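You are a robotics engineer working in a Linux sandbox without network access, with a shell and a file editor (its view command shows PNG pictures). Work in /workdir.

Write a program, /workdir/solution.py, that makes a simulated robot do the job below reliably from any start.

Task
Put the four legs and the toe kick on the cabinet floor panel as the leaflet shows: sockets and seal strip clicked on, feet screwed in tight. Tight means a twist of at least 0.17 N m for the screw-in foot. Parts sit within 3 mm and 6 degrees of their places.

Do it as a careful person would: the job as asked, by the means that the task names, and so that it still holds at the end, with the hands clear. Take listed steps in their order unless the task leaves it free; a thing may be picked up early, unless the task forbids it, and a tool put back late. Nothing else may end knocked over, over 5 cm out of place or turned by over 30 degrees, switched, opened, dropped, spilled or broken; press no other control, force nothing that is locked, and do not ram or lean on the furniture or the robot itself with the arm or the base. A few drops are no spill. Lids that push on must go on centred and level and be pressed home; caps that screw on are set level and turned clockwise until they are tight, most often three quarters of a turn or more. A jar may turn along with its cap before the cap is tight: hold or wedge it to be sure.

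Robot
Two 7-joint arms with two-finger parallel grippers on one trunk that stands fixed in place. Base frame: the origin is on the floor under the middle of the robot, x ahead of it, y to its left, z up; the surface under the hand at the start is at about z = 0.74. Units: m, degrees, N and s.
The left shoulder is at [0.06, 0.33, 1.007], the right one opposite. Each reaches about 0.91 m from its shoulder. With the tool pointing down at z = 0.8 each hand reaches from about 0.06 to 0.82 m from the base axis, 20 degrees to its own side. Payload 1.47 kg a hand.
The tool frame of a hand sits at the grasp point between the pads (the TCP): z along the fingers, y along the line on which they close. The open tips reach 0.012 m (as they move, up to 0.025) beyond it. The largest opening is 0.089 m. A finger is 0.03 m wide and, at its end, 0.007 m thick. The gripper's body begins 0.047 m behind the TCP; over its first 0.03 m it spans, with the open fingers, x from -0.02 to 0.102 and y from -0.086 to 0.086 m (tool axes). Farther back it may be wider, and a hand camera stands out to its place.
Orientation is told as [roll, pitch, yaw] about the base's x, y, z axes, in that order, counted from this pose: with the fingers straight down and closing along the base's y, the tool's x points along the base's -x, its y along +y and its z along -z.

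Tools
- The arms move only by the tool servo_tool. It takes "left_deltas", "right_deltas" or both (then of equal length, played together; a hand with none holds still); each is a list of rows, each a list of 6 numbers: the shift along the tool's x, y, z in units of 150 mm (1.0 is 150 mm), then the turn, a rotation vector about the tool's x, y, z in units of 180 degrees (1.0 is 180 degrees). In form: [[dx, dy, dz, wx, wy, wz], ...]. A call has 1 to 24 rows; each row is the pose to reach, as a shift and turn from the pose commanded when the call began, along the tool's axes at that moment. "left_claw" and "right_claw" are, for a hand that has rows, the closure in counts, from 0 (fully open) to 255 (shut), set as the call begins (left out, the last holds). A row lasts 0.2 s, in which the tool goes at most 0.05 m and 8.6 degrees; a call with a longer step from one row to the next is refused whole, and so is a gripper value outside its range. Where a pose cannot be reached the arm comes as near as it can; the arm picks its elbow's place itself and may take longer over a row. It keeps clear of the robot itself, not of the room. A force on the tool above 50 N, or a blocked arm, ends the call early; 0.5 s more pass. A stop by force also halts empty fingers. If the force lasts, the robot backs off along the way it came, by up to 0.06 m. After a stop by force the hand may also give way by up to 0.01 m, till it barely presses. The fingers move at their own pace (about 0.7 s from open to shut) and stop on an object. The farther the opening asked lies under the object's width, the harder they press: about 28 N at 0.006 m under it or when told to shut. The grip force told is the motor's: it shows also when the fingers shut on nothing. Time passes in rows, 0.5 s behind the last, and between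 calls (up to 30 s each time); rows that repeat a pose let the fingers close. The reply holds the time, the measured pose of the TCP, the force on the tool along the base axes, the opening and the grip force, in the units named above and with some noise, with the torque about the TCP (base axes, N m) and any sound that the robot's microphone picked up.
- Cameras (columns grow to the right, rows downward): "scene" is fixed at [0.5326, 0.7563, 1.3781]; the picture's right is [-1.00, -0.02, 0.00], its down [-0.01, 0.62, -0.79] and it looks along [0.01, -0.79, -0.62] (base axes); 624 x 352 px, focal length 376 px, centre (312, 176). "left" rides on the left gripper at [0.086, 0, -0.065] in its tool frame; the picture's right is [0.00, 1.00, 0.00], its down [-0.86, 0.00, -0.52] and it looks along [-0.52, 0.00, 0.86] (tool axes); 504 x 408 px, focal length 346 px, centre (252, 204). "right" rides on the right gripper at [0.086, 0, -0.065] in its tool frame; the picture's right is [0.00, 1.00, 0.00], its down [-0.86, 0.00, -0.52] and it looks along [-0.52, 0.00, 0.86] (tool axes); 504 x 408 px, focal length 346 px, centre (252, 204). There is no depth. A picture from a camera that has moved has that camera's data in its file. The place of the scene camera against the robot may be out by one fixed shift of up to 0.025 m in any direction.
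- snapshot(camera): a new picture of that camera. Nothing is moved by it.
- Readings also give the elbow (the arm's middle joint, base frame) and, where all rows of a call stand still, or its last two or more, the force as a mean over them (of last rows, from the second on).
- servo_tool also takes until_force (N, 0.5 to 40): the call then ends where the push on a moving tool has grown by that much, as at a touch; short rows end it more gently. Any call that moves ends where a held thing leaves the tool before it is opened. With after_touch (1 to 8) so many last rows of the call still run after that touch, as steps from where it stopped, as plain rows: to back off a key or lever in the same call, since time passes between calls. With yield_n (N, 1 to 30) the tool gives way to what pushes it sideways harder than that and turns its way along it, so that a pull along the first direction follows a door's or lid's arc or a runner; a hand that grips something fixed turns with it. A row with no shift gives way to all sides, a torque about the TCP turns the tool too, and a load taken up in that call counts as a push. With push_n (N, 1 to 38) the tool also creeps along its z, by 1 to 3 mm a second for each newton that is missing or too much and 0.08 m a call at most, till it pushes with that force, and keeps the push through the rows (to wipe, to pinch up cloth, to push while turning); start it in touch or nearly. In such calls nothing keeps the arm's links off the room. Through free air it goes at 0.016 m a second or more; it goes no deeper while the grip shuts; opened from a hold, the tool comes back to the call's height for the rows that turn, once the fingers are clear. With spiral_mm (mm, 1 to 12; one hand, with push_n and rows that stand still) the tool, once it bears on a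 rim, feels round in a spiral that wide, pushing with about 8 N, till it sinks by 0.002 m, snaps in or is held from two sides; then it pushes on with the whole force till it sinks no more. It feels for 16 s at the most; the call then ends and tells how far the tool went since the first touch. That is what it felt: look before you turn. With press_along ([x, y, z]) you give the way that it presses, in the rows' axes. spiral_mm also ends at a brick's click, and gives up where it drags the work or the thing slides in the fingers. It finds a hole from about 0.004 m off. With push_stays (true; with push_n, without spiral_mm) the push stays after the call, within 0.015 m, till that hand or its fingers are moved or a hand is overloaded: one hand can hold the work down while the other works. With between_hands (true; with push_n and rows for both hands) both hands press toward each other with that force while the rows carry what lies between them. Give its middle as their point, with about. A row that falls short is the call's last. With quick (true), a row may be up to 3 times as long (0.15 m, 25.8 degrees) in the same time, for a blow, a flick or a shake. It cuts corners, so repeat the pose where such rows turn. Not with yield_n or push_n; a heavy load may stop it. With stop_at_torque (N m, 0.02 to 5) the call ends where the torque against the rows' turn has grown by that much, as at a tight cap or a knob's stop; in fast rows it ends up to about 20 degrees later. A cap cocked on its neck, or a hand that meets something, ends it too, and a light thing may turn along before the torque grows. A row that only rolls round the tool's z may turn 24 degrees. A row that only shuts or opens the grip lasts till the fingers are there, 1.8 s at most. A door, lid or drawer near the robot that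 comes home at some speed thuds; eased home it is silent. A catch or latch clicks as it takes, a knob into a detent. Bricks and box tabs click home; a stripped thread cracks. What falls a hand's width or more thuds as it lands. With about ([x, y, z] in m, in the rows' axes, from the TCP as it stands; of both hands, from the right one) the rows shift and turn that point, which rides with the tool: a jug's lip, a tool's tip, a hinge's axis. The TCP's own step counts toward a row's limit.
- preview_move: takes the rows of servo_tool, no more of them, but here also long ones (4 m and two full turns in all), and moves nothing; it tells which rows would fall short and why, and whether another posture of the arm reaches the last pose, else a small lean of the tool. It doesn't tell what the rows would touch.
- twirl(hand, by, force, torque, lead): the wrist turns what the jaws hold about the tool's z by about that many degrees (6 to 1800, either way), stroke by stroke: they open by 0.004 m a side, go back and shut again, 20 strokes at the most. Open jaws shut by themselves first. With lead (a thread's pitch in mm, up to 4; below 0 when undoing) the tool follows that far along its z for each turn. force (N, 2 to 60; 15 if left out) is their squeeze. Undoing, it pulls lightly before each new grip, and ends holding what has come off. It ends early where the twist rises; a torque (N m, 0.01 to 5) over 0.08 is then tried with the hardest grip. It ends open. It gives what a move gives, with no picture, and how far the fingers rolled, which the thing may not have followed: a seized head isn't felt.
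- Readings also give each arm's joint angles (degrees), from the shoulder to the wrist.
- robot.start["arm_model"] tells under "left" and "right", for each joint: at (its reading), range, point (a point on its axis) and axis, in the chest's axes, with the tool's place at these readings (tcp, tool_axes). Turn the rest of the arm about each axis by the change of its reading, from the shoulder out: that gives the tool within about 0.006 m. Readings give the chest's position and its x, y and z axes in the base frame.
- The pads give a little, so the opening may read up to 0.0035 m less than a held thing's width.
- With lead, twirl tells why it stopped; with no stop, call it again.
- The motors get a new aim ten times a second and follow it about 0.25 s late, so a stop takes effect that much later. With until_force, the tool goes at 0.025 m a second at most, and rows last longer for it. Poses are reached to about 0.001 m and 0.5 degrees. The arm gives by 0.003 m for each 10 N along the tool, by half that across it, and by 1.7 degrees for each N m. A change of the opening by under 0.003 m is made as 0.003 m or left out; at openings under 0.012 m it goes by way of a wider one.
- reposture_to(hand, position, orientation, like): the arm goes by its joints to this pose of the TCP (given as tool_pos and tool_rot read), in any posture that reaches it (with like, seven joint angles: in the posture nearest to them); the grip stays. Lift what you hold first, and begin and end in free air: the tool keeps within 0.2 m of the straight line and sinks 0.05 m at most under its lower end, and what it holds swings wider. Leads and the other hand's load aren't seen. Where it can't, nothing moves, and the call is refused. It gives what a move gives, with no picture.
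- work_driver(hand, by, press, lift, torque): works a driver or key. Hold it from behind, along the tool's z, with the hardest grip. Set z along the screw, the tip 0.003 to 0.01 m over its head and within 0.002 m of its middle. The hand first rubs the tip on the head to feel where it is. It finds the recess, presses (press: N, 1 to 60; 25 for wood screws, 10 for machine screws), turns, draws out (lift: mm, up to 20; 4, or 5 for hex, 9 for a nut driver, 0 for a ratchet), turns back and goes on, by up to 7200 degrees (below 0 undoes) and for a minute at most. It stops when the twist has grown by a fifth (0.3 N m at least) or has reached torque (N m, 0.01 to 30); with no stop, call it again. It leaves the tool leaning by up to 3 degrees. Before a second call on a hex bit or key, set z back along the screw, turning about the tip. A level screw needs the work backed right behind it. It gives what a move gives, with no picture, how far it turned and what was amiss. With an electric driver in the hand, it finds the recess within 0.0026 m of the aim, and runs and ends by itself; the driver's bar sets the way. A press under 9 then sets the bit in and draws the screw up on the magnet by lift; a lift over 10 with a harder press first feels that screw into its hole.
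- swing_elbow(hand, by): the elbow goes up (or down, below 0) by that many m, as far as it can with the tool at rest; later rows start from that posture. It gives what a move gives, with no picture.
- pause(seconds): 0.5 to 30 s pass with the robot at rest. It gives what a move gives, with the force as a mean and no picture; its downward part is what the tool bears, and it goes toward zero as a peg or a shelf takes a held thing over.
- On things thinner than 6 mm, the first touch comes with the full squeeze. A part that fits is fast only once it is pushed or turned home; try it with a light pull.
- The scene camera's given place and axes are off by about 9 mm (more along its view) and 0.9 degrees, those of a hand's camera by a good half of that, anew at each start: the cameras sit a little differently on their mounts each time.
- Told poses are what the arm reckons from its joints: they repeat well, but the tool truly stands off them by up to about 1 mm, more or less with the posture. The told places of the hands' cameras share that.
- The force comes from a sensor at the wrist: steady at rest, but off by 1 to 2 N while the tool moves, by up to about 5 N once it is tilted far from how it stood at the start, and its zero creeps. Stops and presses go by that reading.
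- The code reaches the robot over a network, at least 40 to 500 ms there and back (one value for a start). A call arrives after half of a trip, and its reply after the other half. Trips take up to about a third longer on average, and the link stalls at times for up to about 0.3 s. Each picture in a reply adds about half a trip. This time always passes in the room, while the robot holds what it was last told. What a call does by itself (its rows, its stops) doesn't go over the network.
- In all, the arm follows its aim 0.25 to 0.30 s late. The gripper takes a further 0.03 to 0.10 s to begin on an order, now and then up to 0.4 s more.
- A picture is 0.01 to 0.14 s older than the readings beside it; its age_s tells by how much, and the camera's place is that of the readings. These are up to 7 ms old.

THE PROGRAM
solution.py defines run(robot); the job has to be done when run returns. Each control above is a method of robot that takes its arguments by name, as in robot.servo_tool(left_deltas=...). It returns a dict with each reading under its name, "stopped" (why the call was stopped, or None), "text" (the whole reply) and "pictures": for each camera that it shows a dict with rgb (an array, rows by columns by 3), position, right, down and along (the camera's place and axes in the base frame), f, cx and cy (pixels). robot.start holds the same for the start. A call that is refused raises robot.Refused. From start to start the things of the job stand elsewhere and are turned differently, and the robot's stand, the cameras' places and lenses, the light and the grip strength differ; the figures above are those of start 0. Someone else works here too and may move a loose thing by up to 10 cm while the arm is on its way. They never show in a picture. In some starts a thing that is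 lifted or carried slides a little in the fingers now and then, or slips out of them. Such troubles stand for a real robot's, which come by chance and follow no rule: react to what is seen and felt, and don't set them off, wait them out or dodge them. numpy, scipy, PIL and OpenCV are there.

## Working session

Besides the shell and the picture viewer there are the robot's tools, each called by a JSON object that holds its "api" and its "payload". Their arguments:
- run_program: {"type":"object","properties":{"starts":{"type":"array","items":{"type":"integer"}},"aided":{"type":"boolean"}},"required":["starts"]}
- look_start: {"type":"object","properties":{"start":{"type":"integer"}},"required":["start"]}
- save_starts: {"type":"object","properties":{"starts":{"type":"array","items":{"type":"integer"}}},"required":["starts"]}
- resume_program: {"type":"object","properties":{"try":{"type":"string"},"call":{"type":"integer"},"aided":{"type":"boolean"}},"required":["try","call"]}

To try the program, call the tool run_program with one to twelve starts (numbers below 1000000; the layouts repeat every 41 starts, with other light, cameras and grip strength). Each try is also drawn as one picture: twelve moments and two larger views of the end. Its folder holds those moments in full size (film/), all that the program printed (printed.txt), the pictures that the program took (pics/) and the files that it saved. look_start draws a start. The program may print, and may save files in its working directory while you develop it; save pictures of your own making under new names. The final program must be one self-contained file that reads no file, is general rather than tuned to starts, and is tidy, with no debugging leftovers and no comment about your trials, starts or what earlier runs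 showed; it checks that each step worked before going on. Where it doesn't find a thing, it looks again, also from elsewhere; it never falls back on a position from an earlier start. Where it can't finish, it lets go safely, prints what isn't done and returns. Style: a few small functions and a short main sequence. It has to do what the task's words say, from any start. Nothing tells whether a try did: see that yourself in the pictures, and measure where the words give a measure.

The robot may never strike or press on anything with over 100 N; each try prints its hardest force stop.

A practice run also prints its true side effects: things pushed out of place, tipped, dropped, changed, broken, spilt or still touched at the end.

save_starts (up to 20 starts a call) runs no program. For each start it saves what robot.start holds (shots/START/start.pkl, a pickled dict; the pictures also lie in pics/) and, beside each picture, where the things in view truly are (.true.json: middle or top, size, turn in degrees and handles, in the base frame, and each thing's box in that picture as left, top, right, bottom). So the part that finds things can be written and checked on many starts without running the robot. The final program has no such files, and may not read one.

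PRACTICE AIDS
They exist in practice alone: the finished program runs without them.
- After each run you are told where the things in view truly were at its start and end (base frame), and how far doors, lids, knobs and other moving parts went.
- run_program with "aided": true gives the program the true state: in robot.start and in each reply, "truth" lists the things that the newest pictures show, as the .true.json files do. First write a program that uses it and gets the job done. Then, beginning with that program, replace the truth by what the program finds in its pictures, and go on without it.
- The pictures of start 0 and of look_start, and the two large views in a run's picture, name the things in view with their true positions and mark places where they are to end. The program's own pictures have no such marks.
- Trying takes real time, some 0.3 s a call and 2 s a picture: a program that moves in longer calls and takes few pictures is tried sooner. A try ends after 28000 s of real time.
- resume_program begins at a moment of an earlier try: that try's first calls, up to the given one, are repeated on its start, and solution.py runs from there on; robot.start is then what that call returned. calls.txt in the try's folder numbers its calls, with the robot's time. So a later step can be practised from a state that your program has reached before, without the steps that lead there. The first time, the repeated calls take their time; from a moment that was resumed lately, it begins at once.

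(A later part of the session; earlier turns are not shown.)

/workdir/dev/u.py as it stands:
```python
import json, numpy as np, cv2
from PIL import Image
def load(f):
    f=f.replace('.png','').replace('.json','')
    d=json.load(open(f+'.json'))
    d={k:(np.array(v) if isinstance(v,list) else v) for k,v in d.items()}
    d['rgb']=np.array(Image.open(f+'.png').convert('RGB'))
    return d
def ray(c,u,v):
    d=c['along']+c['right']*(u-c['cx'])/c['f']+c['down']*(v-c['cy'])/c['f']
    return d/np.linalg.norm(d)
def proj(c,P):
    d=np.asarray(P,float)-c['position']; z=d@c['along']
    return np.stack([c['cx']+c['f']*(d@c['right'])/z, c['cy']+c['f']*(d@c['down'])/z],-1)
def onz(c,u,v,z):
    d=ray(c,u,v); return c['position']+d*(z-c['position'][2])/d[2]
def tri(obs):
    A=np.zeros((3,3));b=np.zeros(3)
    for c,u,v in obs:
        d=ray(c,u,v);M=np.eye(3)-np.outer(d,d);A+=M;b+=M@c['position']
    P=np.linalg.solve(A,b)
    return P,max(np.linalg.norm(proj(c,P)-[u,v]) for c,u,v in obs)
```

```bash
cd /workdir; cat src/d_arm.py src/e_panel.py src/f_find.py src/f_stray.py
```

```text
# ---------------------------------------------------------------- the arms

CAMERA = pose(0.087, 0.0, -0.065, yaw=90.0, roll=-31.0)
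OPEN = 0.0888
STRETCH = 0.638


def hand_pose(position, yaw, lean=0.0):
    """The tool pointing down, or leaning so that its fingers point to the camera's side."""
    return pose(*position, yaw, lean) @ DOWN


def raised(frame, height):
    return pose(z=height) @ frame


def drawn_back(tool):
    """The pose behind this one from which the camera sees what the fingers work on."""
    return tool @ pose(z=-0.10)


class Arm:
    """One arm with its gripper and camera."""

    def __init__(self, robot, side):
        self.robot, self.side = robot, side
        self.shoulder = np.add(robot.start["chest position"], robot.start["arm_model"][side]["point"][0])
        self.mount = np.eye(4)
        self.held = None
        self.sounds = []
        self.idle_force = np.zeros(3)
        self.read(robot.start)
        self.order = self.tool

    def read(self, reply):
        self.tool = pose(*reply[self.side + "_tool_pos"], *reply[self.side + "_tool_rot"][::-1]) @ DOWN
        self.force = reply[self.side + "_contact_force"] - self.idle_force
        self.torque = np.array(reply[self.side + "_ft_torque"])
        self.opening = reply[self.side + "_grip_width"]
        if reply.get("heard"):
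            self.sounds.append(str(reply["heard"]))
        return reply

    def stretch(self, tool):
        """The distance from the shoulder to the wrist that this pose needs."""
        offset = tool[:3, 3] - 0.247 * tool[:3, 2] - self.shoulder
        along = offset @ tool[:3, 2]
        return np.hypot(along, np.sqrt(max(offset @ offset - along ** 2, 0.0)) - 0.076)

    def within_reach(self, tool):
        while self.stretch(tool) > STRETCH:
            tool = pose(*0.002 * unit(self.shoulder - tool[:3, 3])[:2]) @ tool
        return tool

    def easy_yaw(self, position):
        """The yaw at which the last joint stands in the middle of its range."""
        x, y = position[:2] - self.shoulder[:2]
        return np.degrees(np.arctan2(y, x)) + 180.0

    def wind(self, tool):
        return wrap(yaw_of(tool @ DOWN) - self.easy_yaw(tool[:3, 3]))

    def line(self, start, end, step=0.045):
        """Poses from start to end; the wrist turns the way round that its range allows."""
        a, b = (np.r_[tool[:3, 3], self.easy_yaw(tool[:3, 3]) + self.wind(tool),
                      Rotation.from_matrix((tool @ DOWN)[:3, :3]).as_euler("xyz", degrees=True)[1::-1]]
                for tool in (start, end))
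        count = int(max(distance(start, end) / step, np.linalg.norm((b - a)[3:]) / 7.5)) + 1
        return [pose(*(a + (b - a) * k / count)) @ DOWN for k in range(1, count + 1)]

    def play(self, poses, opening=None, **options):
        """Run through the poses, in as many calls as that takes; returns why it was stopped, if it was."""
        if opening is not None:
            options[self.side + "_claw"] = int(np.clip(round((OPEN - opening) / 0.000349), 0, 255))
        for first in range(0, len(poses), 24):
            rows = poses[first:first + 24]
            steps = [inv(self.order) @ tool for tool in rows]
            options[self.side + "_deltas"] = [np.r_[s[:3, 3] / 0.15, turn_of(s) / np.pi].tolist() for s in steps]
            stopped = self.read(self.robot.servo_tool(**options))["stopped"]
            self.follow(rows, stopped)
            if stopped:
                return stopped
        return None

    def follow(self, rows, stopped):
        """Keep track of the commanded pose; a share of the arm's miss is made up for in the next move."""
        if stopped and "line" in stopped:
            self.order = min(rows, key=lambda tool: distance(tool, self.tool))
            self.order = raised(self.order, self.tool[2, 3] - self.order[2, 3])
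        elif stopped:
            self.order = self.tool
        elif np.linalg.norm(self.force) > 2.5:
            self.order = rows[-1]
        else:
            miss = inv(rows[-1]) @ self.tool
            share = 0.4 if np.linalg.norm(miss[:3, 3]) < 0.003 else 1.0
            self.order = rows[-1] @ twist(share * miss[:3, 3], share * turn_of(miss))

    def move(self, tool, step=0.045, **options):
        return self.play(self.line(self.order, tool, step), **options)

    def set_fingers(self, opening):
        self.play([self.order], opening)

    def bear(self, force):
        """Bring the downward push nearer to this force, and give way to side force and twist."""
        inward = unit((self.shoulder - self.tool[:3, 3]) * [1, 1, 0])
        lack = np.clip(force - self.force[2], -8.0, 8.0)
        shift = lack / 1700 * (0.33 * inward - [0, 0, 1]) + self.force * [1, 1, 0] / 2500
        goal = pose(*self.order[:3, 3] + shift, 1.2 * self.torque[2]) @ pose(*-self.order[:3, 3]) @ self.order
        path = self.line(self.order, goal, 0.002)
        self.play(path + path[-1:])

    def relax(self):
        self.move(self.tool, step=0.005)

    def turn(self, pivot, angle, step, sink=0.0, **options):
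        """Turn about the upright line through the pivot."""
        axis, count = pose(*pivot), int(np.ceil(abs(angle) / step))
        return self.play([axis @ pose(z=-sink * k / count, yaw=angle * k / count) @ inv(axis) @ self.order
                          for k in range(1, count + 1)], **options)

    def travel(self, goal, height, opening=None):
        """Go to the goal through free air, crossing over at this height or above."""
        corners = [self.order] + [raised(tool, max(0.0, height - tool[2, 3])) for tool in (self.order, goal)] + [goal]
        path = [self.within_reach(tool) for start, end in zip(corners, corners[1:])
                for tool in self.line(start, end, 0.04)]
        stopped = self.play(path, opening)
        if stopped:
            raise Trouble(f"the {self.side} arm was stopped: {stopped}")

    def park(self):
        place = self.shoulder + [0.24, 0.45 * self.shoulder[1], 0.03]
        return hand_pose(place, 180.0)

    def straighten(self):
        """Go to the parking place with the elbow up and the wrist unwound."""
        frame = self.park() @ DOWN
        self.read(self.robot.reposture_to(hand=self.side, position=frame[:3, 3].tolist(),
                                          orientation=[0.0, 0.0, yaw_of(frame)],
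                                          like=[0.0, -30.0, 0.0, 130.0, 0.0, 70.0, 0.0]))
        self.order = self.tool

    def load(self):
        """The held part where it is now."""
        return self.held.moved(self.tool)

    def snap(self):
        """Come to rest in free air and take a picture."""
        self.read(self.robot.pause(seconds=0.5))
        self.idle_force += self.force
        self.force = np.zeros(3)
        picture = self.robot.snapshot(camera=self.side)["pictures"][self.side]
        return View(picture, self.mount, fingers(self.tool, self.opening))

    def aim(self, target, reach, wind, lean):
        """The pose from which the camera looks at the target."""
        return hand_pose(target, self.easy_yaw(target) + wind, lean) @ pose(*-apply(CAMERA, [0, 0, reach]))

    def look(self, target, reach, wind=0.0, lean=30.0):
        self.travel(self.aim(target, reach, wind, lean), 0.93)
        return self.snap()


# ---------------------------------------------------------------- the panel and the cameras' mounts

def dark_spots(view):
    """The middles of small round dark spots on a bright ground."""
    grey = view.rgb.mean(2)
    ground = cv2.morphologyEx(grey, cv2.MORPH_CLOSE, cv2.getStructuringElement(cv2.MORPH_ELLIPSE, (31, 31)))
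    shade = grey / np.maximum(ground, 1.0)
    _, labels, boxes, _ = cv2.connectedComponentsWithStats((shade < 0.6).astype(np.uint8))
    spots = []
    for label, (x, y, width, height, area) in enumerate(boxes):
        inside = min(x, y, grey.shape[1] - x - width, grey.shape[0] - y - height) > 4
        if inside and 0.55 * width * height < area and 10 < area < 600:
            window = np.s_[y - 4:y + height + 4, x - 4:x + width + 4]
            spot = ndimage.binary_dilation(labels[window] == label, iterations=2)
            around = ndimage.binary_dilation(spot, iterations=2) & ~spot
            if shade[window][around].min() > 0.68 and grey[window][around].mean() > 60:
                weight = spot * np.clip(0.75 - grey[window] / np.median(grey[window][around]), 0.0, 0.35)
                spots.append(np.add(ndimage.center_of_mass(weight)[::-1], [x - 4, y - 4]))
    return np.reshape(spots, (-1, 2))


def match_holes(view, spots, panel, slack):
    """Pair holes with spots, for the shift of the panel within the slack that pairs the most."""
    offsets = view.on_level(spots, panel[2, 3]) - apply(panel, HOLES)[:, None]
    shifts = [np.zeros(3), *offsets[np.linalg.norm(offsets, axis=2) < slack]]
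    holes, matches = max((np.nonzero(np.linalg.norm(offsets - shift, axis=2) < 0.009) for shift in shifts),
                         key=lambda pairs: len(pairs[0]))
    return holes, spots[matches]


def find_panel(view):
    """The panel's rough pose from its pattern of holes; its outline tells the front from the back."""
    spots = dark_spots(view)
    points = view.on_level(spots, TABLE + 0.018)
    best, best_merit = None, 0.0
        if abs(np.linalg.norm(b - a) - 0.210) > 0.010:
            continue
        for hole in HOLES[[0, 1, 4, 5]]:
            guess = pose(*a, np.degrees(np.arctan2(*(b - a)[1::-1]))) @ pose(*-hole)
            count = len(match_holes(view, spots, guess, 0.0)[0])
            if count >= 6 and (best is None or distance(best, guess) > 0.02):
                guess, support = fit([Thing(PANEL, guess)], [view], (0.005, 0.005, 0.005, 0, 0, 2))
                if support > best_merit:
                    best, best_merit = guess, support
    return best


def calibrate(arm, panel):
    """Find how the camera sits on the hand from the holes seen from several sides; returns the panel's pose."""
    middle = apply(panel, HOLES.mean(0))
    sights = []
    for reach, wind, lean in ((0.32, 130, 0), (0.34, 70, 20), (0.24, 20, 45), (0.36, -10, 35),
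                              (0.34, -70, 20), (0.30, -130, 0)):
        view = arm.look(middle, reach, wind * np.sign(arm.shoulder[1]), lean)
        sights.append((view, *match_holes(view, dark_spots(view), panel, 0.04)))

    def errors(values):
        misses = []
        for view, holes, spots in sights:
            view.pose = view.told @ twist(values[:3], values[3:6])
            misses.append(view.project(apply(pose(*values[6:]), HOLES[holes])) - spots)
        return np.r_[np.concatenate(misses).ravel(), values[:3] / 0.03, values[3:6] / 0.05]

    result = least_squares(errors, np.r_[np.zeros(6), panel[:3, 3], yaw_of(panel)], x_scale="jac", loss="cauchy")
    LOG.note("calibrate", arm.side, [len(s[1]) for s in sights], result.x, np.sqrt(np.mean(result.fun ** 2)))  # dev
    if len(result.fun) < 50 or np.percentile(np.abs(result.fun), 90) > 0.8:
        raise Trouble("the holes of the panel do not agree between the pictures")
    arm.mount = twist(result.x[:3], result.x[3:6])
    return pose(*result.x[6:])


# ---------------------------------------------------------------- finding parts

CELL = 0.002


class Map:
    """The views of a stretch of the table, laid on level planes to match outlines in."""

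    def __init__(self, views, middle, span):
        self.views, self.fields = views, {}
        steps = np.arange(-span, span, CELL)
        self.grid = np.stack(np.meshgrid(middle[0] + steps, middle[1] + steps, [0.0]), -1)[:, :, 0]
        self.tones = []
        for view in views:
            red, green, blue = cv2.GaussianBlur(view.rgb, (0, 0), 1.2).transpose(2, 0, 1) + 10.0
            self.tones.append(np.dstack([0.25 * np.log(green), (red - blue) / (red + blue)]))

    def field(self, z):
        """The direction of the edges on this level, as complex numbers of twice its angle."""
        if z not in self.fields:
            total, count = 0.0, 0
            for view, tones in zip(self.views, self.tones):
                pixels = view.project(self.grid + [0.0, 0.0, z])
                by_y, by_x = np.gradient(sample(tones, pixels), axis=(0, 1))
                slopes = (by_y - 1j * by_x) ** 2
                inside = ((pixels > 0) & (pixels < tones.shape[1::-1])).all(2)
                total = total + inside * slopes.sum(2) / (np.abs(slopes).sum(2) + 0.025 ** 2)
                count = count + inside
            self.fields[z] = ndimage.gaussian_filter(total / np.maximum(count, 2), 0.7)
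        return self.fields[z]

    def score(self, thing):
        """How well the thing's outline from above fits with its origin over each cell."""
        eye = thing.pose[:3, 3] + [0.0, 0.0, 0.3]
        edges = thing.edges(eye)
        edges = edges[~thing.hides(edges[:, :3], eye) & (np.abs(edges[:, 5]) < 0.7)]
        cells = np.round(edges[:, 1::-1] / CELL).astype(int)
        size, levels = np.abs(cells).max(), np.round(edges[:, 2] / 0.004) * 0.004
        total = 0.0
        for z in np.unique(levels):
            kernel = np.zeros((2 * size + 1, 2 * size + 1), complex)
            np.add.at(kernel, tuple(cells[levels == z].T + size), (edges[levels == z, 3:5] @ [1, 1j]) ** 2)
            total = total + sum(cv2.filter2D(part(self.field(z)), -1, part(kernel), borderType=cv2.BORDER_CONSTANT)
                                for part in (np.real, np.imag))
        return total / len(edges)

    def matches(self, shape, frames, count):
        """The best places for the shape in any of these attitudes."""
        scores = np.array([self.score(Thing(shape, frame)) for frame in frames])
        best = scores.max(0)
        peaks = np.argwhere(best == ndimage.maximum_filter(best, 15))
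        peaks = peaks[np.argsort(-best[tuple(peaks.T)])[:count]]
        return [(best[y, x], pose(*self.grid[y, x]) @ frames[scores[:, y, x].argmax()]) for y, x in peaks]


def find_parts(kind, views, middle, span, known):
    """The parts of this kind that stand in the views and are none of the known things."""
    small = kind.width > 0.02
    yaws = {SOCKETS: np.arange(-135, -45, 15), TUBES: [0], FEET: [0, 10, 20]}.get(kind, np.arange(0, 360, 10 if small else 1.5))
    frames = [pose(z=TABLE + kind.stored, yaw=yaw) for yaw in yaws]
    found = []
    for score, frame in Map(views, middle, span).matches(kind.shape, frames, len(kind.places) + 2):
        frame, support = fit([Part(kind, frame)], views, (0.003, 0.003, 0.002, 0, 0, 5), [BOARD])
        LOG.note("candidate", kind.name, desc(frame), round(score, 2), round(support, 2))  # dev
        if score + support > 0.92 and all(distance(frame, other.pose) > (0.03 if small else 0.1)
                                           for other in known + found if other.kind is kind):
            found.append(Part(kind, frame))
    return found[:len(kind.places)]


def turn_with_row(tubes):
    """The square ends of the tubes are hidden in their board; they lie along the row that the tubes form."""
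    ways = np.array([np.degrees(np.arctan2(*(a.pose - b.pose)[1::-1, 3])) for a, b in itertools.combinations(tubes, 2)])
    if len(ways):
        yaw = min(ways, key=lambda way: np.abs(wrap(ways - way, 90)).sum())
        for tube in tubes:
            tube.pose = pose(*tube.pose[:3, 3], yaw)


# ---------------------------------------------------------------- finding a part that lies anyhow

def silhouette(things, project, size):
    mask = np.zeros(size, np.float32)
    for thing in things:
        for prism in thing.shape.prisms:
            pixels = np.clip(project(apply(thing.pose, prism.corners)), -2000, 2000)
            cv2.fillConvexPoly(mask, cv2.convexHull((8 * pixels).round().astype(np.int32)), 1.0, shift=3)
    return mask


def widened(mask, pixels):
    return cv2.dilate(mask, cv2.getStructuringElement(cv2.MORPH_ELLIPSE, (2 * pixels + 1,) * 2))


def plastic(view, known):
    """For each pixel: whether it has the dark, neutral colour of the small parts, and whether nothing known is there."""
    red, green, blue = (cv2.GaussianBlur(view.rgb, (0, 0), 1.2) / view.white).transpose(2, 0, 1)
    warmth = (red - blue) / (red + blue + 0.15)
    colour = np.clip(0.5 + (0.07 - 0.1 * green - warmth) / 0.03, 0.0, 1.0) * (green < 0.8)
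    covered = silhouette((*view.blockers, *known), view.project, green.shape)
    covered[[0, -1]] = covered[:, [0, -1]] = 1.0
    return np.dstack([colour, 1 - widened(covered, 2)]).astype(np.float32)


def plastic_map(views, masks, grid):
    """Where on a level grid all views show plastic."""
    colour, clear = np.moveaxis([sample(mask, view.project(grid)) for view, mask in zip(views, masks)], -1, 0)
    return (1 - (clear * (1 - colour)).max(0)) * np.minimum((clear * colour).sum(0) / 2, 1.0)


def overlap(part, views, masks):
    """How well the part's silhouettes agree with the plastic seen in and round them (0 to 1)."""
    both = either = 0.0
    for view, mask in zip(views, masks):
        colour, clear = mask.transpose(2, 0, 1)
        inside = silhouette([part], view.project, colour.shape)
        both += (clear * inside * colour).sum()
        either += (clear * np.maximum(inside, widened(inside, 10) * colour)).sum()
    return both / (either + 200.0)


def stray_matches(kind, views, masks, grid):
    """For each attitude and height, the place where the part's plan view covers the plastic best."""
    maps = [(plastic_map(views, masks, grid + [0.0, 0.0, z]), z) for z in TABLE + np.arange(0.008, 0.06, 0.01)]
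    for frame in kind.attitudes():
        thing = Thing(kind.shape, frame)
        corners = apply(frame, kind.shape.corners)
        middle = (corners.min(0) + corners.max(0)) / 2
        half = int(np.abs(corners - middle).max() / CELL) + 6
        inside = silhouette([thing], lambda points: (points - middle)[:, :2] / CELL + half, (2 * half + 1,) * 2)
        ring = widened(inside, 4) - inside
        for level, z in maps:
            if -0.006 < z - TABLE - (middle[2] - corners[:, 2].min()) < 0.026:
                scores = cv2.filter2D(level, -1, inside / inside.sum() - ring / ring.sum(), borderType=cv2.BORDER_CONSTANT)
                yield scores.max(), pose(*grid.reshape(-1, 3)[scores.argmax()] + [0.0, 0.0, z] - middle) @ frame


def find_stray(kind, views, middle, span, known):
    """The most likely part of this kind in any attitude, and its merit."""
    masks = [plastic(view, known) for view in views]
    steps = np.arange(-span, span, CELL)
    grid = np.stack(np.meshgrid(middle[0] + steps, middle[1] + steps, [0.0]), -1)[:, :, 0]
    best = 0.0, None
    for _, frame in sorted(stray_matches(kind, views, masks, grid), key=lambda match: -match[0])[:50]:
        frame, support = fit([Part(kind, frame)], views, (0.004, 0.004, 0.005, 10, 10, 10), near(known, frame))
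        merit = support + overlap(Part(kind, frame), views, masks)
        LOG.cands.append((frame, support, merit - support, sum(v.shows(Part(kind, frame).edges(v.eye)[:, :3], [Part(kind, frame)] + near(known, frame)).sum() for v in views), _))  # dev
        if merit > best[0]:
            best = merit, Part(kind, frame)
            LOG.last = support, _  # dev
    return best
```

```bash
cd /workdir; cat src/g_plan.py src/h_job.py src/i_steps.py src/z_main.py; cat dev/build.sh dev/proxy.py dev/resume.sh dev/drop_main.py
```

```text
# ---------------------------------------------------------------- choosing the hand and the grip

LEANS = (0, 7, 14, 21, 28)
SPREAD = 0.018


def grip(kind, yaw, shift, lean):
    """The tool's pose in the frame of the part that it holds."""
    height = 0.009 * np.sin(np.radians(lean)) - kind.depth / 2
    return hand_pose([shift, 0.0, height], yaw, lean) @ pose(z=kind.depth / 2 - fingertip(kind.width))


def hand_points(opening):
    """Points on the outside of the fingers, the gripper's body and the camera, in the tool's frame."""
    tip, side = fingertip(opening), opening / 2
    rings = [(0.010, side, tip), (0.010, side + 0.008, tip), (0.016, side + 0.013, tip - 0.025),
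             (0.016, side + 0.030, -0.025)] + [(0.020, y, -0.047) for y in np.linspace(0.01, side + 0.042, 5)]
    points = [(a * x, b * y, z) for x, y, z in rings for a in (-1, 0, 1) for b in (-1, 1)]
    return np.array(points + [(x, y, -0.047) for x in (0.04, 0.06, 0.08, 0.102) for y in (-0.02, 0.0, 0.02)])


def strain(arm, tool, kind, obstacles):
    """How awkward this pose is for the arm and the open hand; infinite where it will not do."""
    stretch, wind = arm.stretch(raised(tool, 0.025)), abs(arm.wind(tool))
    if stretch > STRETCH - 0.004 or wind > 150:
        return np.inf
    points = apply(tool, hand_points(kind.width + SPREAD))
    gap = min((thing.gap(points) for thing in obstacles), default=1.0)
    if gap < 0.003:
        return np.inf
    return (max(0.0, stretch - 0.59) / 0.03) ** 2 + (max(0.0, wind - 100) / 40) ** 2 + (max(0.0, 0.015 - gap) / 0.008) ** 2


def near(things, frame):
    return [thing for thing in things if thing.gap(frame[None, :3, 3]) < 0.13 and thing.pose is not frame]


def turned_places(kind, place):
    return [place @ pose(yaw=yaw) for yaw in range(0, 360, kind.symmetry)]


def best_way(job, kind, place):
    """The cheapest way to bring a part to this place: its cost, the arm, the part, the grip and the part's turn."""
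    best = (np.inf,)
    things = job.things()
    around = near(things, job.panel @ place)
    inward = unit(job.panel[:3, 3] - (job.panel @ place)[:3, 3])
    for lean, arm, (yaw, shift) in itertools.product(LEANS, job.arms, kind.holds):
        hold = grip(kind, yaw, shift, lean)
        cost = lean / 7.0 + 0.3 * (arm is not job.busy)
        if cost >= best[0]:
            continue
        tools = [(job.panel @ turned @ hold, turned) for turned in turned_places(kind, place)]
        putting, turned = min(((strain(arm, tool, kind, around) + 0.5 * (1 + tool[:3, 0] @ inward), turned)
                               for tool, turned in tools), key=lambda option: option[0])
        for part in job.loose:
            if part.kind is kind and cost + putting < best[0]:
                total = cost + putting + strain(arm, part.pose @ hold, kind, near(things, part.pose))
                if total < best[0]:
                    best = total, arm, part, hold, turned
    return best


# ---------------------------------------------------------------- the state of the work

class Job:
    """What is known about the work: the panel, the parts on it, and the loose parts."""

    def __init__(self, robot):
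        self.arms = [Arm(robot, side) for side in ("left", "right")]
        self.busy = self.arms[0]
        self.panel = None
        self.mounted, self.loose = [], []

    def assembly(self):
        return [Thing(PANEL, self.panel)] + [part.moved(self.panel) for part in self.mounted]

    def things(self):
        return self.assembly()[1:] + self.loose

    def vacant(self, kind):
        return [place for place in kind.places
                if not any(part.kind is kind and distance(part.pose, place) < 0.03 for part in self.mounted)]

    def go(self, arm, goal, opening=None):
        """Take this arm to the goal over everything on the table, after the other has made room."""
        if arm is not self.busy:
            self.go(self.busy, self.busy.park())
            self.busy.straighten()
            self.busy = arm
        hang = arm.tool[2, 3] - arm.load().heights()[0] if arm.held else 0.0
        top = max([TABLE + KICKS.stored] + [part.heights()[1] for part in self.things()])
        arm.travel(goal, top + max(hang, 0.025) + 0.03, opening)

    def look(self, arm, tool):
        self.go(arm, tool, None if arm.held else OPEN)
        return arm.snap()


def set_up(job):
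    """Find the panel, and calibrate each camera on it before that hand looks over its board."""
    for arm in job.arms:
        arm.straighten()
    for arm in job.arms:
        for x, y in (0.54, 0.02), (0.44, 0.0), (0.60, 0.12), (0.58, -0.12), (0.42, 0.12), (0.42, -0.12):
            if job.panel is None:
                job.panel = find_panel(job.look(arm, arm.aim(np.array([x, y, TABLE]), 0.46, 20.0, 30.0)))
        if job.panel is None:
            raise Trouble("the floor panel was not found")
        job.go(arm, arm.park())
        job.panel = calibrate(arm, job.panel)
        survey(job, arm)


def survey(job, arm):
    side = np.sign(arm.shoulder[1])
    middle = job.panel[:3, 3] + [-0.015, 0.31 * side, 0.0]
    views = [job.look(arm, arm.aim(middle, 0.40, wind * side, lean)) for wind, lean in ((-70, 25), (0, 15), (70, 15))]
    for kind in (SOCKETS, CLIPS, KICKS) if side > 0 else (TUBES, FEET, STRIPS):
        job.loose = [part for part in job.loose if part.kind is not kind]
        job.loose += find_parts(kind, views, middle, 0.28, job.loose)[:len(job.vacant(kind))]
    if side < 0:
        turn_with_row([part for part in job.loose if part.kind is TUBES])


def best_fit(part, frames, views, slack, others=(), axes=np.eye(3)):
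    """The best of the fits that start at these poses; other turns of the part have to be clearly better."""
    fits = [(*fit([Part(part.kind, frame @ pose(yaw=spin))], views, slack, others, axes), spin)
            for frame in frames for spin in part.kind.spins]
    return max(fits, key=lambda result: result[1] - 0.03 * bool(result[2]))[:2]


def measure_loose(job, part, views):
    others = [BOARD] + near(job.things(), part.pose)
    frame, support = best_fit(part, [part.pose], views, (0.003, 0.003, 0.001, 0, 0, 3), others)
    LOG.note("loose", part.kind.name, desc(inv(part.pose) @ frame), round(support, 2))  # dev
    LOG.draw(views[-1], [Part(part.kind, frame)], others, "loose %.2f" % support)  # dev
    if support < 0.3:
        raise Trouble(f"the {part.kind.name} is not where it was")
    part.pose = frame


def measure_held(arm, view):
    """Fit the held part, which may have slid or turned between the fingers."""
    kind, load = arm.held.kind, arm.load()
    slack, axes = (0.002, 0.001, 0.002, 0.5, 2, 10), arm.tool[:3, :3]
    frame, support = best_fit(load, [load.pose, raised(load.pose, -0.003)], [view], slack, axes=axes)
    if support < 0.6:
        grasp = arm.tool @ pose(z=fingertip(kind.width) - kind.depth / 2)
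        starts = [grasp @ pose(x, 0.0, z, pitch=pitch) @ inv(grasp) @ load.pose for x in (-0.005, 0.0, 0.005)
                  for z in np.arange(-0.008, kind.depth, 0.004) for pitch in (-16, -8, 0, 8, 16)]
        wide = best_fit(load, starts, [view], slack, axes=axes)
        LOG.note("held-wide", round(support, 2), round(wide[1], 2), desc(inv(frame) @ wide[0]))  # dev
        if wide[1] > support + 0.05:
            frame, support = wide
    LOG.note("held", kind.name, "in tool", desc(inv(arm.tool) @ frame @ DOWN), "moved", desc(inv(load.pose) @ frame), round(support, 2))  # dev
    LOG.draw(view, [Part(kind, frame)], [], "held %.2f" % support)  # dev
    if support < 0.35:
        raise Trouble(f"the {kind.name} is not seen between the fingers")
    arm.held.pose = inv(arm.tool) @ frame


def measure_panel(job, arm, view):
    """Fit the panel with all that is on it; returns its pose as this view has it."""
    others = job.loose + ([arm.load()] if arm.held else [])
    frame, support = fit(job.assembly(), [view], (0.003, 0.003, 0.001, 0.1, 0.1, 1), others)
    if support < 0.55:
        wide = fit(job.assembly(), [view], (0.01, 0.01, 0.001, 0.1, 0.1, 3), others, reaches=(20, 14, 8, 5, 3, 2, 2))
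        LOG.note("wide", round(support, 2), round(wide[1], 2))  # dev
        frame, support = max((frame, support), wide, key=lambda result: result[1])
    LOG.note("panel", desc(frame), round(support, 2))  # dev
    LOG.draw(view, [Thing(PANEL, frame)] + [part.moved(frame) for part in job.mounted], others, "panel %.2f" % support)  # dev
    if support < 0.4:
        raise Trouble("the panel is not where it was")
    job.panel = pose(*frame[:3, 3], yaw_of(frame))
    return frame


def measure_goal(job, arm, view, place):
    """Where the held part has to go, from the panel and the part that takes it."""
    panel = measure_panel(job, arm, view)
    goal = pose(*(panel @ place)[:3, 3], yaw_of(panel @ place))
    mate = {TUBES: SOCKETS, CLIPS: TUBES, FEET: TUBES, STRIPS: KICKS}.get(arm.held.kind)
    parts = [part.moved(panel) for part in job.mounted]
    for part in parts:
        if part.kind is mate and np.linalg.norm((part.pose - goal)[:2, 3]) < 0.02:
            others = [arm.load()] + near(parts, part.pose)
            frame, support = fit([part], [view], (0.001, 0.001, 0.0003, 0, 0, 0.5), others, reaches=(3, 2, 2))
            LOG.note("mate", desc(inv(part.pose) @ frame), round(support, 2))  # dev
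            goal = pose(*frame[:2, 3], goal[2, 3], yaw_of(goal) + wrap(yaw_of(frame) - yaw_of(part.pose)))
    return goal


# ---------------------------------------------------------------- handling the parts

def pick(job, arm, part, hold):
    kind = part.kind
    measure_loose(job, part, [job.look(arm, drawn_back(part.pose @ hold))])
    tool = part.pose @ hold
    arm.move(raised(tool, kind.depth + 0.01), opening=kind.width + SPREAD)
    if arm.move(tool, step=0.005, until_force=6):
        raise Trouble(f"the fingers met something on the way down to the {kind.name}")
    arm.move(tool)
    arm.set_fingers(0.0)
    if abs(arm.opening - kind.width) > 0.005:
        raise Trouble(f"the fingers shut to {arm.opening:.3f} m on the {kind.name}")
    job.loose.remove(part)
    arm.held = part.moved(inv(arm.tool))
    arm.held.pose[1, 3] = 0.0
    arm.move(arm.within_reach(raised(arm.order, 0.025)), step=0.008)


def gap(arm, goal):
    """How far the held part is above its goal."""
    return arm.load().pose[2, 3] - goal[2, 3]


def lead_in(arm, goal):
    """Lower the held part into its mate; where it catches, turn it a little under a light push."""
    kind = arm.held.kind
    tool = goal @ inv(arm.held.pose)
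    arm.move(raised(tool, kind.entry + 0.004), step=0.015)
    arm.move(raised(tool, kind.entry + 0.002))
    arm.move(raised(tool, kind.inside - 0.003), step=0.0015, until_force=3)
    LOG.note("off", desc(inv(goal) @ arm.load().pose))  # dev
    for turn in (0.0, kind.play, -2 * kind.play):
        if gap(arm, goal) < kind.inside:
            break
        arm.bear(8.0)
        if turn:
            arm.turn(goal[:3, 3], turn, kind.play / 6, stop_at_torque=0.2)
        LOG.note("off", desc(inv(goal) @ arm.load().pose))  # dev
    return gap(arm, goal) < kind.inside


def push_home(arm, goal):
    """Push the held part down, step by step, till it clicks or is at its place."""
    kind = arm.held.kind
    if gap(arm, goal) > 0.008:
        arm.move(raised(arm.order, 0.002 - gap(arm, goal)), step=0.004, until_force=6)
    for _ in range(16):
        firm = arm.force[2] > {"loose": 1.5, "snug": 10.0, "clicks": 37.0}[kind.fits]
        if arm.sounds or arm.force[2] > 37.0 or gap(arm, goal) < (0.003 if firm else -0.008):
            break
        arm.bear(arm.force[2] + (3.0 if kind.fits == "loose" else 6.0))
    LOG.note("off", desc(inv(goal) @ arm.load().pose), "F %.0f" % arm.force[2])  # dev
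    arm.relax()


def seat(job, arm, place, hold):
    """Put the held part in its place; where it does not go in, try round about, then look again."""
    kind = arm.held.kind
    for radius in (0.002, 0.0012, 0.003):
        view = job.look(arm, drawn_back(job.panel @ place @ hold))
        measure_held(arm, view)
        place = min(turned_places(kind, place),
                    key=lambda turned: abs(wrap(yaw_of(job.panel @ turned) - yaw_of(arm.load().pose))))
        hold = inv(arm.held.pose)
        goal = measure_goal(job, arm, view, place)
        arm.move(raised(goal @ hold, kind.entry + 0.012))
        arm.sounds.clear()
        for x, y in [(0.0, 0.0), *circle(np.full(6, radius))]:
            if lead_in(arm, goal @ pose(x, y)):
                push_home(arm, goal)
                return place
            arm.move(raised(arm.tool, 0.006), step=0.005)
    raise Trouble(f"the {kind.name} does not go in")


def release(arm):
    part, arm.held = arm.load(), None
    arm.set_fingers(min(OPEN, part.kind.width + SPREAD))
    arm.move(arm.within_reach(raised(arm.order, part.kind.depth + 0.008)), step=0.01)
    return part


def check(job, arm, kind, place, tool):
    """Look at a part in its place and note how it sits."""
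    view = job.look(arm, drawn_back(tool))
    others = job.things()
    part = Part(kind, place)
    job.mounted.append(part)
    panel = measure_panel(job, arm, view)
    frame, support = best_fit(part, [panel @ place], [view], (0.002, 0.002, 0.001, 0.5, 0.5, 3), others)
    frame = inv(panel) @ frame
    LOG.note("check", kind.name, desc(inv(place) @ frame), round(support, 2))  # dev
    LOG.draw(view, [Part(kind, panel @ frame)], others, "check %.2f" % support)  # dev
    if support < 0.35 or distance(frame, place) > 0.003:
        raise Trouble(f"the {kind.name} does not sit in its place")
    if kind in (CLIPS, FEET, KICKS):
        part.pose = frame


def mount_one(job, kind):
    ways = [way for place in job.vacant(kind) if (way := best_way(job, kind, place))[0] < np.inf]
    if not ways:
        raise Trouble(f"no {kind.name} is found that can be taken")
    _, arm, part, hold, place = max(ways, key=lambda way: way[0])
    LOG.note("=====", kind.name, arm.side, "cost %.1f" % _, desc(part.pose), "->", desc(place), "lean", round(tilt_of(hold @ DOWN)))  # dev
    pick(job, arm, part, hold)
    place = seat(job, arm, place, hold)
    tool = arm.tool
    release(arm)
    check(job, arm, kind, place, tool)
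    if kind is FEET:
        tighten(job, job.mounted[-1])


PITCH = 0.005


def screw_stance(job, foot):
    """The arm and the lean that allow the widest strokes, and how far these go to each side."""
    options = []
    for arm, lean in itertools.product(job.arms, LEANS):
        easy = arm.easy_yaw(foot[:3, 3])
        span = 0
        while span < 120 and arm.stretch(pose(*foot[:3, 3]) @ grip(FEET, easy + span + 20, 0.0, lean)) < STRETCH - 0.008:
            span += 4
        options.append((span - 6 * lean + 10 * (arm is job.busy) - 500 * (span < 30), arm, lean, span))
    return max(options, key=lambda option: option[0])[1:]


def tighten(job, foot):
    """Screw the foot in, stroke by stroke."""
    arm, lean, span = screw_stance(job, job.panel @ foot.pose)
    LOG.note("----- screw", arm.side, lean, span)  # dev
    easy = arm.easy_yaw((job.panel @ foot.pose)[:3, 3])
    view = job.look(arm, drawn_back(pose(*(job.panel @ foot.pose)[:3, 3]) @ grip(FEET, easy + span, 0.0, lean)))
    top = pose(*(measure_panel(job, arm, view) @ foot.pose)[:3, 3])
    hold = grip(FEET, easy + span, 0.0, lean)
    arm.move(raised(top @ hold, 0.025), opening=FEET.width + SPREAD)

    for _ in range(1800 // (2 * span) + 1):
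        arm.move(top @ hold)
        arm.move(top @ hold)
        arm.set_fingers(0.0)
        start = arm.tool
        stopped = arm.turn(top[:3, 3], -2 * span, 8.0, PITCH * 2 * span / 360, stop_at_torque=0.12)
        for _ in range(10 if stopped else 0):
            if arm.torque[2] > 0.25:
                break
            arm.turn(top[:3, 3], -3.0, 1.0)
        tight = arm.torque[2] > 0.25
        top = raised(top, arm.tool[2, 3] - start[2, 3] + 0.0003 * arm.force[2])
        arm.set_fingers(FEET.width + SPREAD)
        if tight:
            break
    arm.move(arm.within_reach(raised(arm.order, 0.025)))
    LOG.note("top", desc(inv(job.panel) @ top))  # dev
    job.mounted.remove(foot)
    check(job, arm, FEET, pose(*foot.pose[:2, 3], 0.101, yaw_of(foot.pose)), arm.tool)


def run(robot):
    robot = Logged(robot)  # dev
    job = LOG.resume(Job, robot)  # dev
    if job.panel is None:  # dev
        set_up(job)
    troubles = 0
    for kind in KINDS:
        while job.vacant(kind) and troubles < 3:
            LOG.save(job)  # dev
            try:
                mount_one(job, kind)
            except Trouble as trouble:
                print("Trouble:", trouble)
                LOG.note("TROUBLE", trouble)  # dev
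                troubles += 1
                arm = job.busy
                if arm.held and arm.opening > 0.005:
                    troubles = 9
                    break
                arm.held = None
                arm.set_fingers(min(OPEN, arm.opening + SPREAD))
                arm.move(raised(arm.order, 0.04))
                survey(job, job.arms[kind in (TUBES, FEET, STRIPS)])
    job.go(job.busy, raised(job.busy.order, 0.03))
#!/bin/bash
# build.sh [main file]: development build with logging; build.sh final: the tidy program
cd /workdir
if [ "$1" = final ]; then cat src/[a-z]_*.py | grep -v '  # dev$' > solution.py
else cat src/[a-y]_*.py dev/proxy.py ${1:-src/z_main.py} > solution.py; fi
python3 -m py_compile solution.py && wc -l solution.py

# ---------------------------------------------------------------- dev logging
class Logged:
    KEYS = ('tool_pos', 'tool_rot', 'contact_force', 'ft_torque', 'grip_width', 'joint angles')
    def __init__(self, robot):
        self._r = robot; self.start = robot.start; self.Refused = robot.Refused
        self.n = 0; self.f = open('log.txt', 'w')
        global LOG
        LOG = self
    def note(self, *a):
        with np.printoptions(precision=4, suppress=True, linewidth=250):
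            print('#', *a, file=self.f, flush=True)
    def save(self, job):
        import pickle
        st = dict(panel=job.panel, busy=job.arms.index(job.busy), mounts=[a.mount for a in job.arms],
                  mounted=[(KINDS.index(p.kind), p.pose) for p in job.mounted], loose=[(KINDS.index(p.kind), p.pose) for p in job.loose])
        pickle.dump(st, open(f'state_{self.n}.pkl', 'wb')); self.note('STATE', self.n)
    def resume(self, Job, robot):
        import pickle
        job = Job(robot)
        if 'RESUME' in globals():
            self.n, blob = RESUME; st = pickle.loads(blob)
            job.panel = st['panel']; job.busy = job.arms[st['busy']]
            for a, m in zip(job.arms, st['mounts']): a.mount = m
            job.mounted = [Part(KINDS[k], f) for k, f in st['mounted']]; job.loose = [Part(KINDS[k], f) for k, f in st['loose']]
        return job
    def draw(self, v, things, others=(), txt=''):
        im = (255 * (v.rgb / 255) ** 0.6).astype(np.uint8)
        e = np.vstack([t.edges(v.eye) for t in things]); e = e[v.shows(e[:, :3], (*things, *others))]
        px = v.project(e[:, :3])
        c = (px.max(0) + px.min(0)) / 2 if len(px) else np.array([252, 204]); h = max(np.ptp(px, axis=0).max() / 2 + 25, 50) if len(px) else 250
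        S = 400; k = S / (2 * h); A = np.array([[k, 0, S / 2 - k * c[0]], [0, k, S / 2 - k * c[1]]])
        out = cv2.warpAffine(im, A, (S, S), flags=cv2.INTER_CUBIC)
        for p in px @ A[:, :2].T + A[:, 2]: cv2.circle(out, (int(round(p[0] * 8)), int(round(p[1] * 8))), 7, (255, 0, 0), -1, cv2.LINE_AA, 3)
        cv2.putText(out, f'{self.n} {txt}', (3, 14), 0, 0.5, (255, 255, 0), 1, cv2.LINE_AA)
        self.k = self.__dict__.get('k', 0) + 1
        cv2.imwrite(f'fit_{self.n:04d}_{self.k:03d}_{txt.split()[0]}.jpg', out[..., ::-1])
    def __getattr__(self, name):
        fn = getattr(self._r, name)
        def call(**kw):
            try:
                r = fn(**kw)
            except Exception as e:
                self.note('REFUSED', name, e); raise
            self.n += 1
            args = ','.join(f"{k}={len(v) if k.endswith('deltas') else (np.round(v, 3).tolist() if isinstance(v, (list, float)) else v)}" for k, v in kw.items())
            s = f"{self.n} {name} {args}"
            sides = [h for h in ('left', 'right') if h + '_deltas' in kw or kw.get('hand') == h] or (['left', 'right'] if name == 'pause' else [])
            if 't' in r:
                s += f" t={r['t']}"
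                for h in sides:
                    s += ' | ' + ' '.join(str(r.get(h + '_' + k)).replace(' ', '') for k in self.KEYS)
            extra = [l for l in r['text'].split('\n') if not l.startswith(('t:', 'left_', 'right_', 'chest', 'taken')) and 'joints allow' not in l]
            if extra: s += ' >> ' + ' / '.join(extra)
            s = s.replace('the force on the tool changed by as much as was asked', 'TOUCH').replace("the commanded pose now lies on the row's line, as far along as the tool got", 'cmd=line').replace('the commanded pose is now the measured one', 'cmd=meas').replace('it sank and bears again, or is held from two sides', 'SANK').replace(' (left hand)', '').replace(' (right hand)', '').replace('stopped in row', 'row')
            s = s.replace("the commanded pose now lies on the row's line, as far along as the tool got", 'cmd=line').replace('the commanded pose now lies on the rows line, as far along as the tool got', 'cmd=line')
            print(s, file=self.f, flush=True)
            return r
        return call


def desc(T):
    e = Rotation.from_matrix(T[:3, :3]).as_euler('xyz', degrees=True)
    return '[%.1f %.1f %.1f | %.1f %.1f %.1f]' % (*1000 * T[:3, 3], *e)


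#!/bin/bash
# resume.sh rundir n [main]: build a development program that goes on from a saved state
cd /workdir; dev/build.sh $3
python3 -c "
import sys
print('RESUME = (%s, %r)' % ('$2', open('runs/$1/state_$2.pkl','rb').read()))" >> solution.py
def run(robot):
    import pickle, random
    robot = Logged(robot)
    job = Job(robot)
    set_up(job)
    random.seed(int(job.panel[0, 3] * 1e5))
    pickle.dump(dict(mounts=[a.mount for a in job.arms], panel=job.panel, loose=[(KINDS.index(p.kind), p.pose) for p in job.loose]), open('setup.pkl', 'wb'))
    for kind in (KICKS, STRIPS, SOCKETS, TUBES, FEET, CLIPS):
        if kind is KICKS and random.random() < 0.6:
            continue
        try:
            way = best_way(job, kind, random.choice(kind.places))
            if way[0] == np.inf:
                continue
            _, arm, part, hold, place = way
            pick(job, arm, part, hold)
            hang = arm.tool[2, 3] - arm.load().heights()[0]
            height = TABLE + KICKS.stored + hang + 0.03
            goal = drawn_back(job.panel @ place @ hold)
            up = [raised(t, max(0, height - t[2, 3])) for t in (arm.order, goal)]
            arm.move(arm.within_reach(up[0]))
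            path = [arm.within_reach(t) for t in arm.line(arm.order, up[1], 0.04)]
            k = random.randrange(1, len(path) + 1)
            arm.play(path[:k])
            LOG.note('DROP', kind.name, desc(arm.load().pose))
            arm.held = None
            arm.play(path[k:] or path[-1:], OPEN)
        except Trouble as t:
            print(t)
            job.busy.held = None
            job.busy.set_fingers(OPEN)
            job.busy.move(raised(job.busy.order, 0.05))
    out = []
    for arm, y in ((job.arms[0], 0.31), (job.arms[0], 0.0), (job.arms[1], -0.31)):
        side = np.sign(arm.shoulder[1])
        middle = job.panel[:3, 3] + [-0.015, y, 0.0]
        for wind, lean in ((-70, 25), (0, 15), (70, 15)):
            job.go(arm, arm.aim(middle, 0.40, wind * side, lean), OPEN)
            robot.pause(seconds=0.5)
            r = robot.snapshot(camera=arm.side)
            out.append(dict(side=arm.side, picture=r['pictures'][arm.side], truth=r.get('truth'), tool=arm.tool, middle=middle))
    pickle.dump(out, open('views.pkl', 'wb'))
```

```bash
cd /workdir; cat dev/sd.py dev/t14.py dev/v.py dev/lg.sh; ls runs | tail -25; ls runs/020* | head -30
```

```text
exec(open('/workdir/dev/v.py').read())
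def drops(s):
    d=f'/workdir/runs/020_start{s}'
    su=pickle.load(open(d+'/setup.pkl','rb')); vs=pickle.load(open(d+'/views.pkl','rb'))
    views=[View(w['picture'],su['mounts'][w['side']=='right'],fingers(w['tool'],OPEN)) for w in vs]
    seen={}
    for w in vs:
        tr=w['truth']; tr=tr['things'] if isinstance(tr,dict) else tr
        for t in tr: seen[(t['name'],tuple(np.round(t['centre'],2)))]=t
    return su,views,[w['middle'] for w in vs],list(seen.values())
STARTS=(0,1,2,3,4,6,9,14,16,20)
exec(open('/workdir/dev/sd.py').read())
import sys
def probes(shape):
    rng=np.random.default_rng(0)
    pts=rng.uniform(shape.corners.min(0)-0.008,shape.corners.max(0)+0.008,(4000,3)); g=shape.gaps(pts)
    a,b=pts[(g<-0.001)&(g>-0.006)][:80],pts[(g>0.002)&(g<0.008)][:80]
    return np.vstack([a,b]),np.r_[np.full(80,1/80),np.full(80,-1/80)]
def attitudes(k):
    if k is STRIPS: return [pose(yaw=y,roll=r) for y in range(0,180,3) for r in (0,90,180)]
    spins={SOCKETS:range(0,180,30),TUBES:(0,45),FEET:(0,),CLIPS:range(0,360,30)}[k]
    return [pose(yaw=y,roll=r)@pose(yaw=s) for r in np.arange(0,91 if k is CLIPS else 181,22.5) for y in range(0,360,20 if 0<r<180 else 360) for s in spins]
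Kind.attitudes=attitudes
NAME={'leg socket':SOCKETS,'leg tube':TUBES,'screw-in foot':FEET,'toe kick clip':CLIPS,'seal strip':STRIPS,'toe kick':KICKS}
def centre(p): c=p.shape.corners; return apply(p.pose,(c.min(0)+c.max(0))/2)
ims=[];ALL={}
for s in map(int,sys.argv[1:]):
    su,views,mids,tr=drops(s)
    for v in views:
        pts=apply(su['panel'],np.array([[x,y,0] for x in np.linspace(-.14,.14,9) for y in np.linspace(-.14,.14,9)]))
        pts=pts[v.shows(pts)]
        v.white=np.percentile(sample(v.smooth,v.project(pts)),70,axis=0) if len(pts) else None
    for v in views[:6]: v.white=views[4].white
    for v in views[6:]: v.white=views[7].white
    loose=[Part(KINDS[k],f) for k,f in su['loose']]
    still=[p for p in loose if any(NAME.get(t['name']) is p.kind and np.linalg.norm(centre(p)-t['centre'])<0.012 for t in tr) or (p.kind is STRIPS and not any(t['name']=='seal strip' for t in tr) and 0)]
    ball=Shape([Prism(circle(0.034),-0.02,0.02)])
    strip=[]
    for kind in (STRIPS,TUBES,FEET,SOCKETS,CLIPS):
        extra=strip+[Thing(ball,pose(*t['centre'])) for t in tr if NAME.get(t['name']) in (SOCKETS,TUBES,FEET,CLIPS) and NAME.get(t['name']) is not kind and not any(np.linalg.norm(centre(p)-t['centre'])<0.012 for p in still)]
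        T=[t for t in tr if NAME.get(t['name']) is kind and not any(p.kind is kind and np.linalg.norm(centre(p)-t['centre'])<0.012 for p in still)]
        t0=time.time(); res=[]; LOG.cands=[]; ALL[s,kind.name]=(LOG.cands,T)
        for r in range(3):
            m,p=find_stray(kind,views[3*r:3*r+3],mids[3*r],0.27,still+extra)
            res.append((m,p,r,LOG.last if p else None))
        res.sort(key=lambda x:-x[0]); m,p,r,l=res[0]
        if kind is STRIPS: strip=[p]
        print(s,kind.name,'merit %.2f'%m,np.round(l,2),'others',[float(round(x[0],2)) for x in res[1:]],np.round(centre(p),3),'tilt %.0f'%tilt_of(p.pose),'| truth',[(t['centre'],t['tilt']) for t in T],'%.0fs'%(time.time()-t0),flush=True)
        ims.append(cv2.resize(show(views[3*r+1],[p],txt=f'{s} {kind.name} {m:.2f}'),(260,260),interpolation=cv2.INTER_AREA))
M=np.vstack([np.hstack(ims[i:i+5]) for i in range(0,len(ims),5)]); Image.fromarray(M).save(f'/workdir/dev/m{sys.argv[1]}.png')

pickle.dump(ALL,open(f'/workdir/dev/c{sys.argv[1]}.pkl','wb'))
import sys,json,pickle,glob,time; sys.path.insert(0,'/workdir/dev')
from PIL import Image, ImageDraw
import u
class LOG:
    note=staticmethod(print); draw=staticmethod(lambda *a: None)
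for f in sorted(glob.glob('/workdir/src/[a-y]_*.py')): exec(compile(open(f).read(),f,'exec'))
np.set_printoptions(precision=4,suppress=True,linewidth=200)
M0={'left':twist(np.array([4.783,-1.135,3.95])/1000,np.radians([0.173,-0.024,-0.098])),'right':twist(np.array([-1.217,2.272,5.897])/1000,np.radians([0.245,0.04,0.152]))}
NOM=np.eye(4);NOM[:3,:3]=np.array([[0,-0.8565,-0.5162],[1,0,0],[0,-0.5162,0.8565]]);NOM[:3,3]=[0.0868,0,-0.0655]
def V(f,w=0.0888,mount=None):
    p=u.load(f if f.startswith('/') else '/workdir/runs/'+f); side='left' if 'left' in f else 'right'
    v=View(p,M0[side] if mount is None else mount); v.tool=v.told@inv(NOM); v.blockers=fingers(v.tool,w); return v
def show(v,things,others=(),box=None,sc=3,gamma=0.6,blk=False,txt=''):
    im=(255*(v.rgb/255)**gamma).astype(np.uint8)
    e=np.vstack([t.edges(v.eye) for t in things]); e=e[v.shows(e[:,:3],(*things,*others))]
    px=v.project(e[:,:3])
    if blk: px=np.vstack([px]+[v.project(t.edges(v.eye)[:,:3]) for t in v.blockers])
    if box is None:
        c=(px.max(0)+px.min(0))/2 if len(px) else np.array([252,204]); h=max(np.ptp(px,axis=0).max()/2+12,30) if len(px) else 200
    else: c,h=np.array(box[:2]),box[2]
    S=480; k=S/(2*h)
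    A=np.array([[k,0,S/2-k*c[0]],[0,k,S/2-k*c[1]]])
    out=cv2.warpAffine(im,A,(S,S),flags=cv2.INTER_CUBIC)
    for p in px@A[:,:2].T+A[:,2]:
        if abs(p).max()<2000: cv2.circle(out,(int(round(p[0]*8)),int(round(p[1]*8))),9,(255,0,0),-1,cv2.LINE_AA,3)
    cv2.putText(out,txt,(3,14),0,0.45,(255,255,0),1,cv2.LINE_AA)
    return out
def save(ims,cols=4,scale=1):
    ims=list(ims)
    while len(ims)%cols: ims.append(ims[0]*0)
    M=np.vstack([np.hstack(ims[i:i+cols]) for i in range(0,len(ims),cols)])
    if scale!=1: M=cv2.resize(M,None,fx=scale,fy=scale,interpolation=cv2.INTER_AREA)
    Image.fromarray(M).save('/workdir/dev/m.png')
def desc(T):
    e=Rotation.from_matrix(T[:3,:3]).as_euler('xyz',degrees=True)
    return '[%.4f %.4f %.4f | %.1f %.1f %.2f]'%(*T[:3,3],*e)
#!/bin/bash
# lg.sh run [from [to]]
d=$(ls -d /workdir/runs/$1* | head -1)
awk -v a=${2:-0} -v b=${3:-100000} '/^[0-9]/{n=$1} n>=a && n<=b' $d/log.txt | grep -v "^[0-9]* snapshot" | sed "s/servo_tool //; s/_deltas//; s/'//g; s/left/L/g; s/right/R/g" | if [ -z "$J" ]; then sed -E 's/ \[[-0-9.]+(,[-0-9.]+){6}\]//g'; else cat; fi | cut -c1-${W:-330}
016_start20
017_start0
018_start20
019_start1
019_start10
019_start12
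019_start13
019_start15
019_start16
019_start2
019_start22
019_start4
019_start5
019_start7
019_start8
020_start0
020_start1
020_start14
020_start16
020_start2
020_start20
020_start3
020_start4
020_start6
020_start9
runs/020_start0:
calls.txt
film
film.png
fit_0066_001_loose.jpg
fit_0079_002_loose.jpg
fit_0092_003_loose.jpg
fit_0103_004_loose.jpg
fit_0116_005_loose.jpg
log.txt
pics
printed.txt
setup.pkl
solution.py
views.pkl

runs/020_start1:
calls.txt
film
film.png
fit_0068_001_loose.jpg
fit_0081_002_loose.jpg
fit_0092_003_loose.jpg
fit_0103_004_loose.jpg
fit_0115_005_loose.jpg
fit_0128_006_loose.jpg
log.txt
pics
printed.txt
setup.pkl
```

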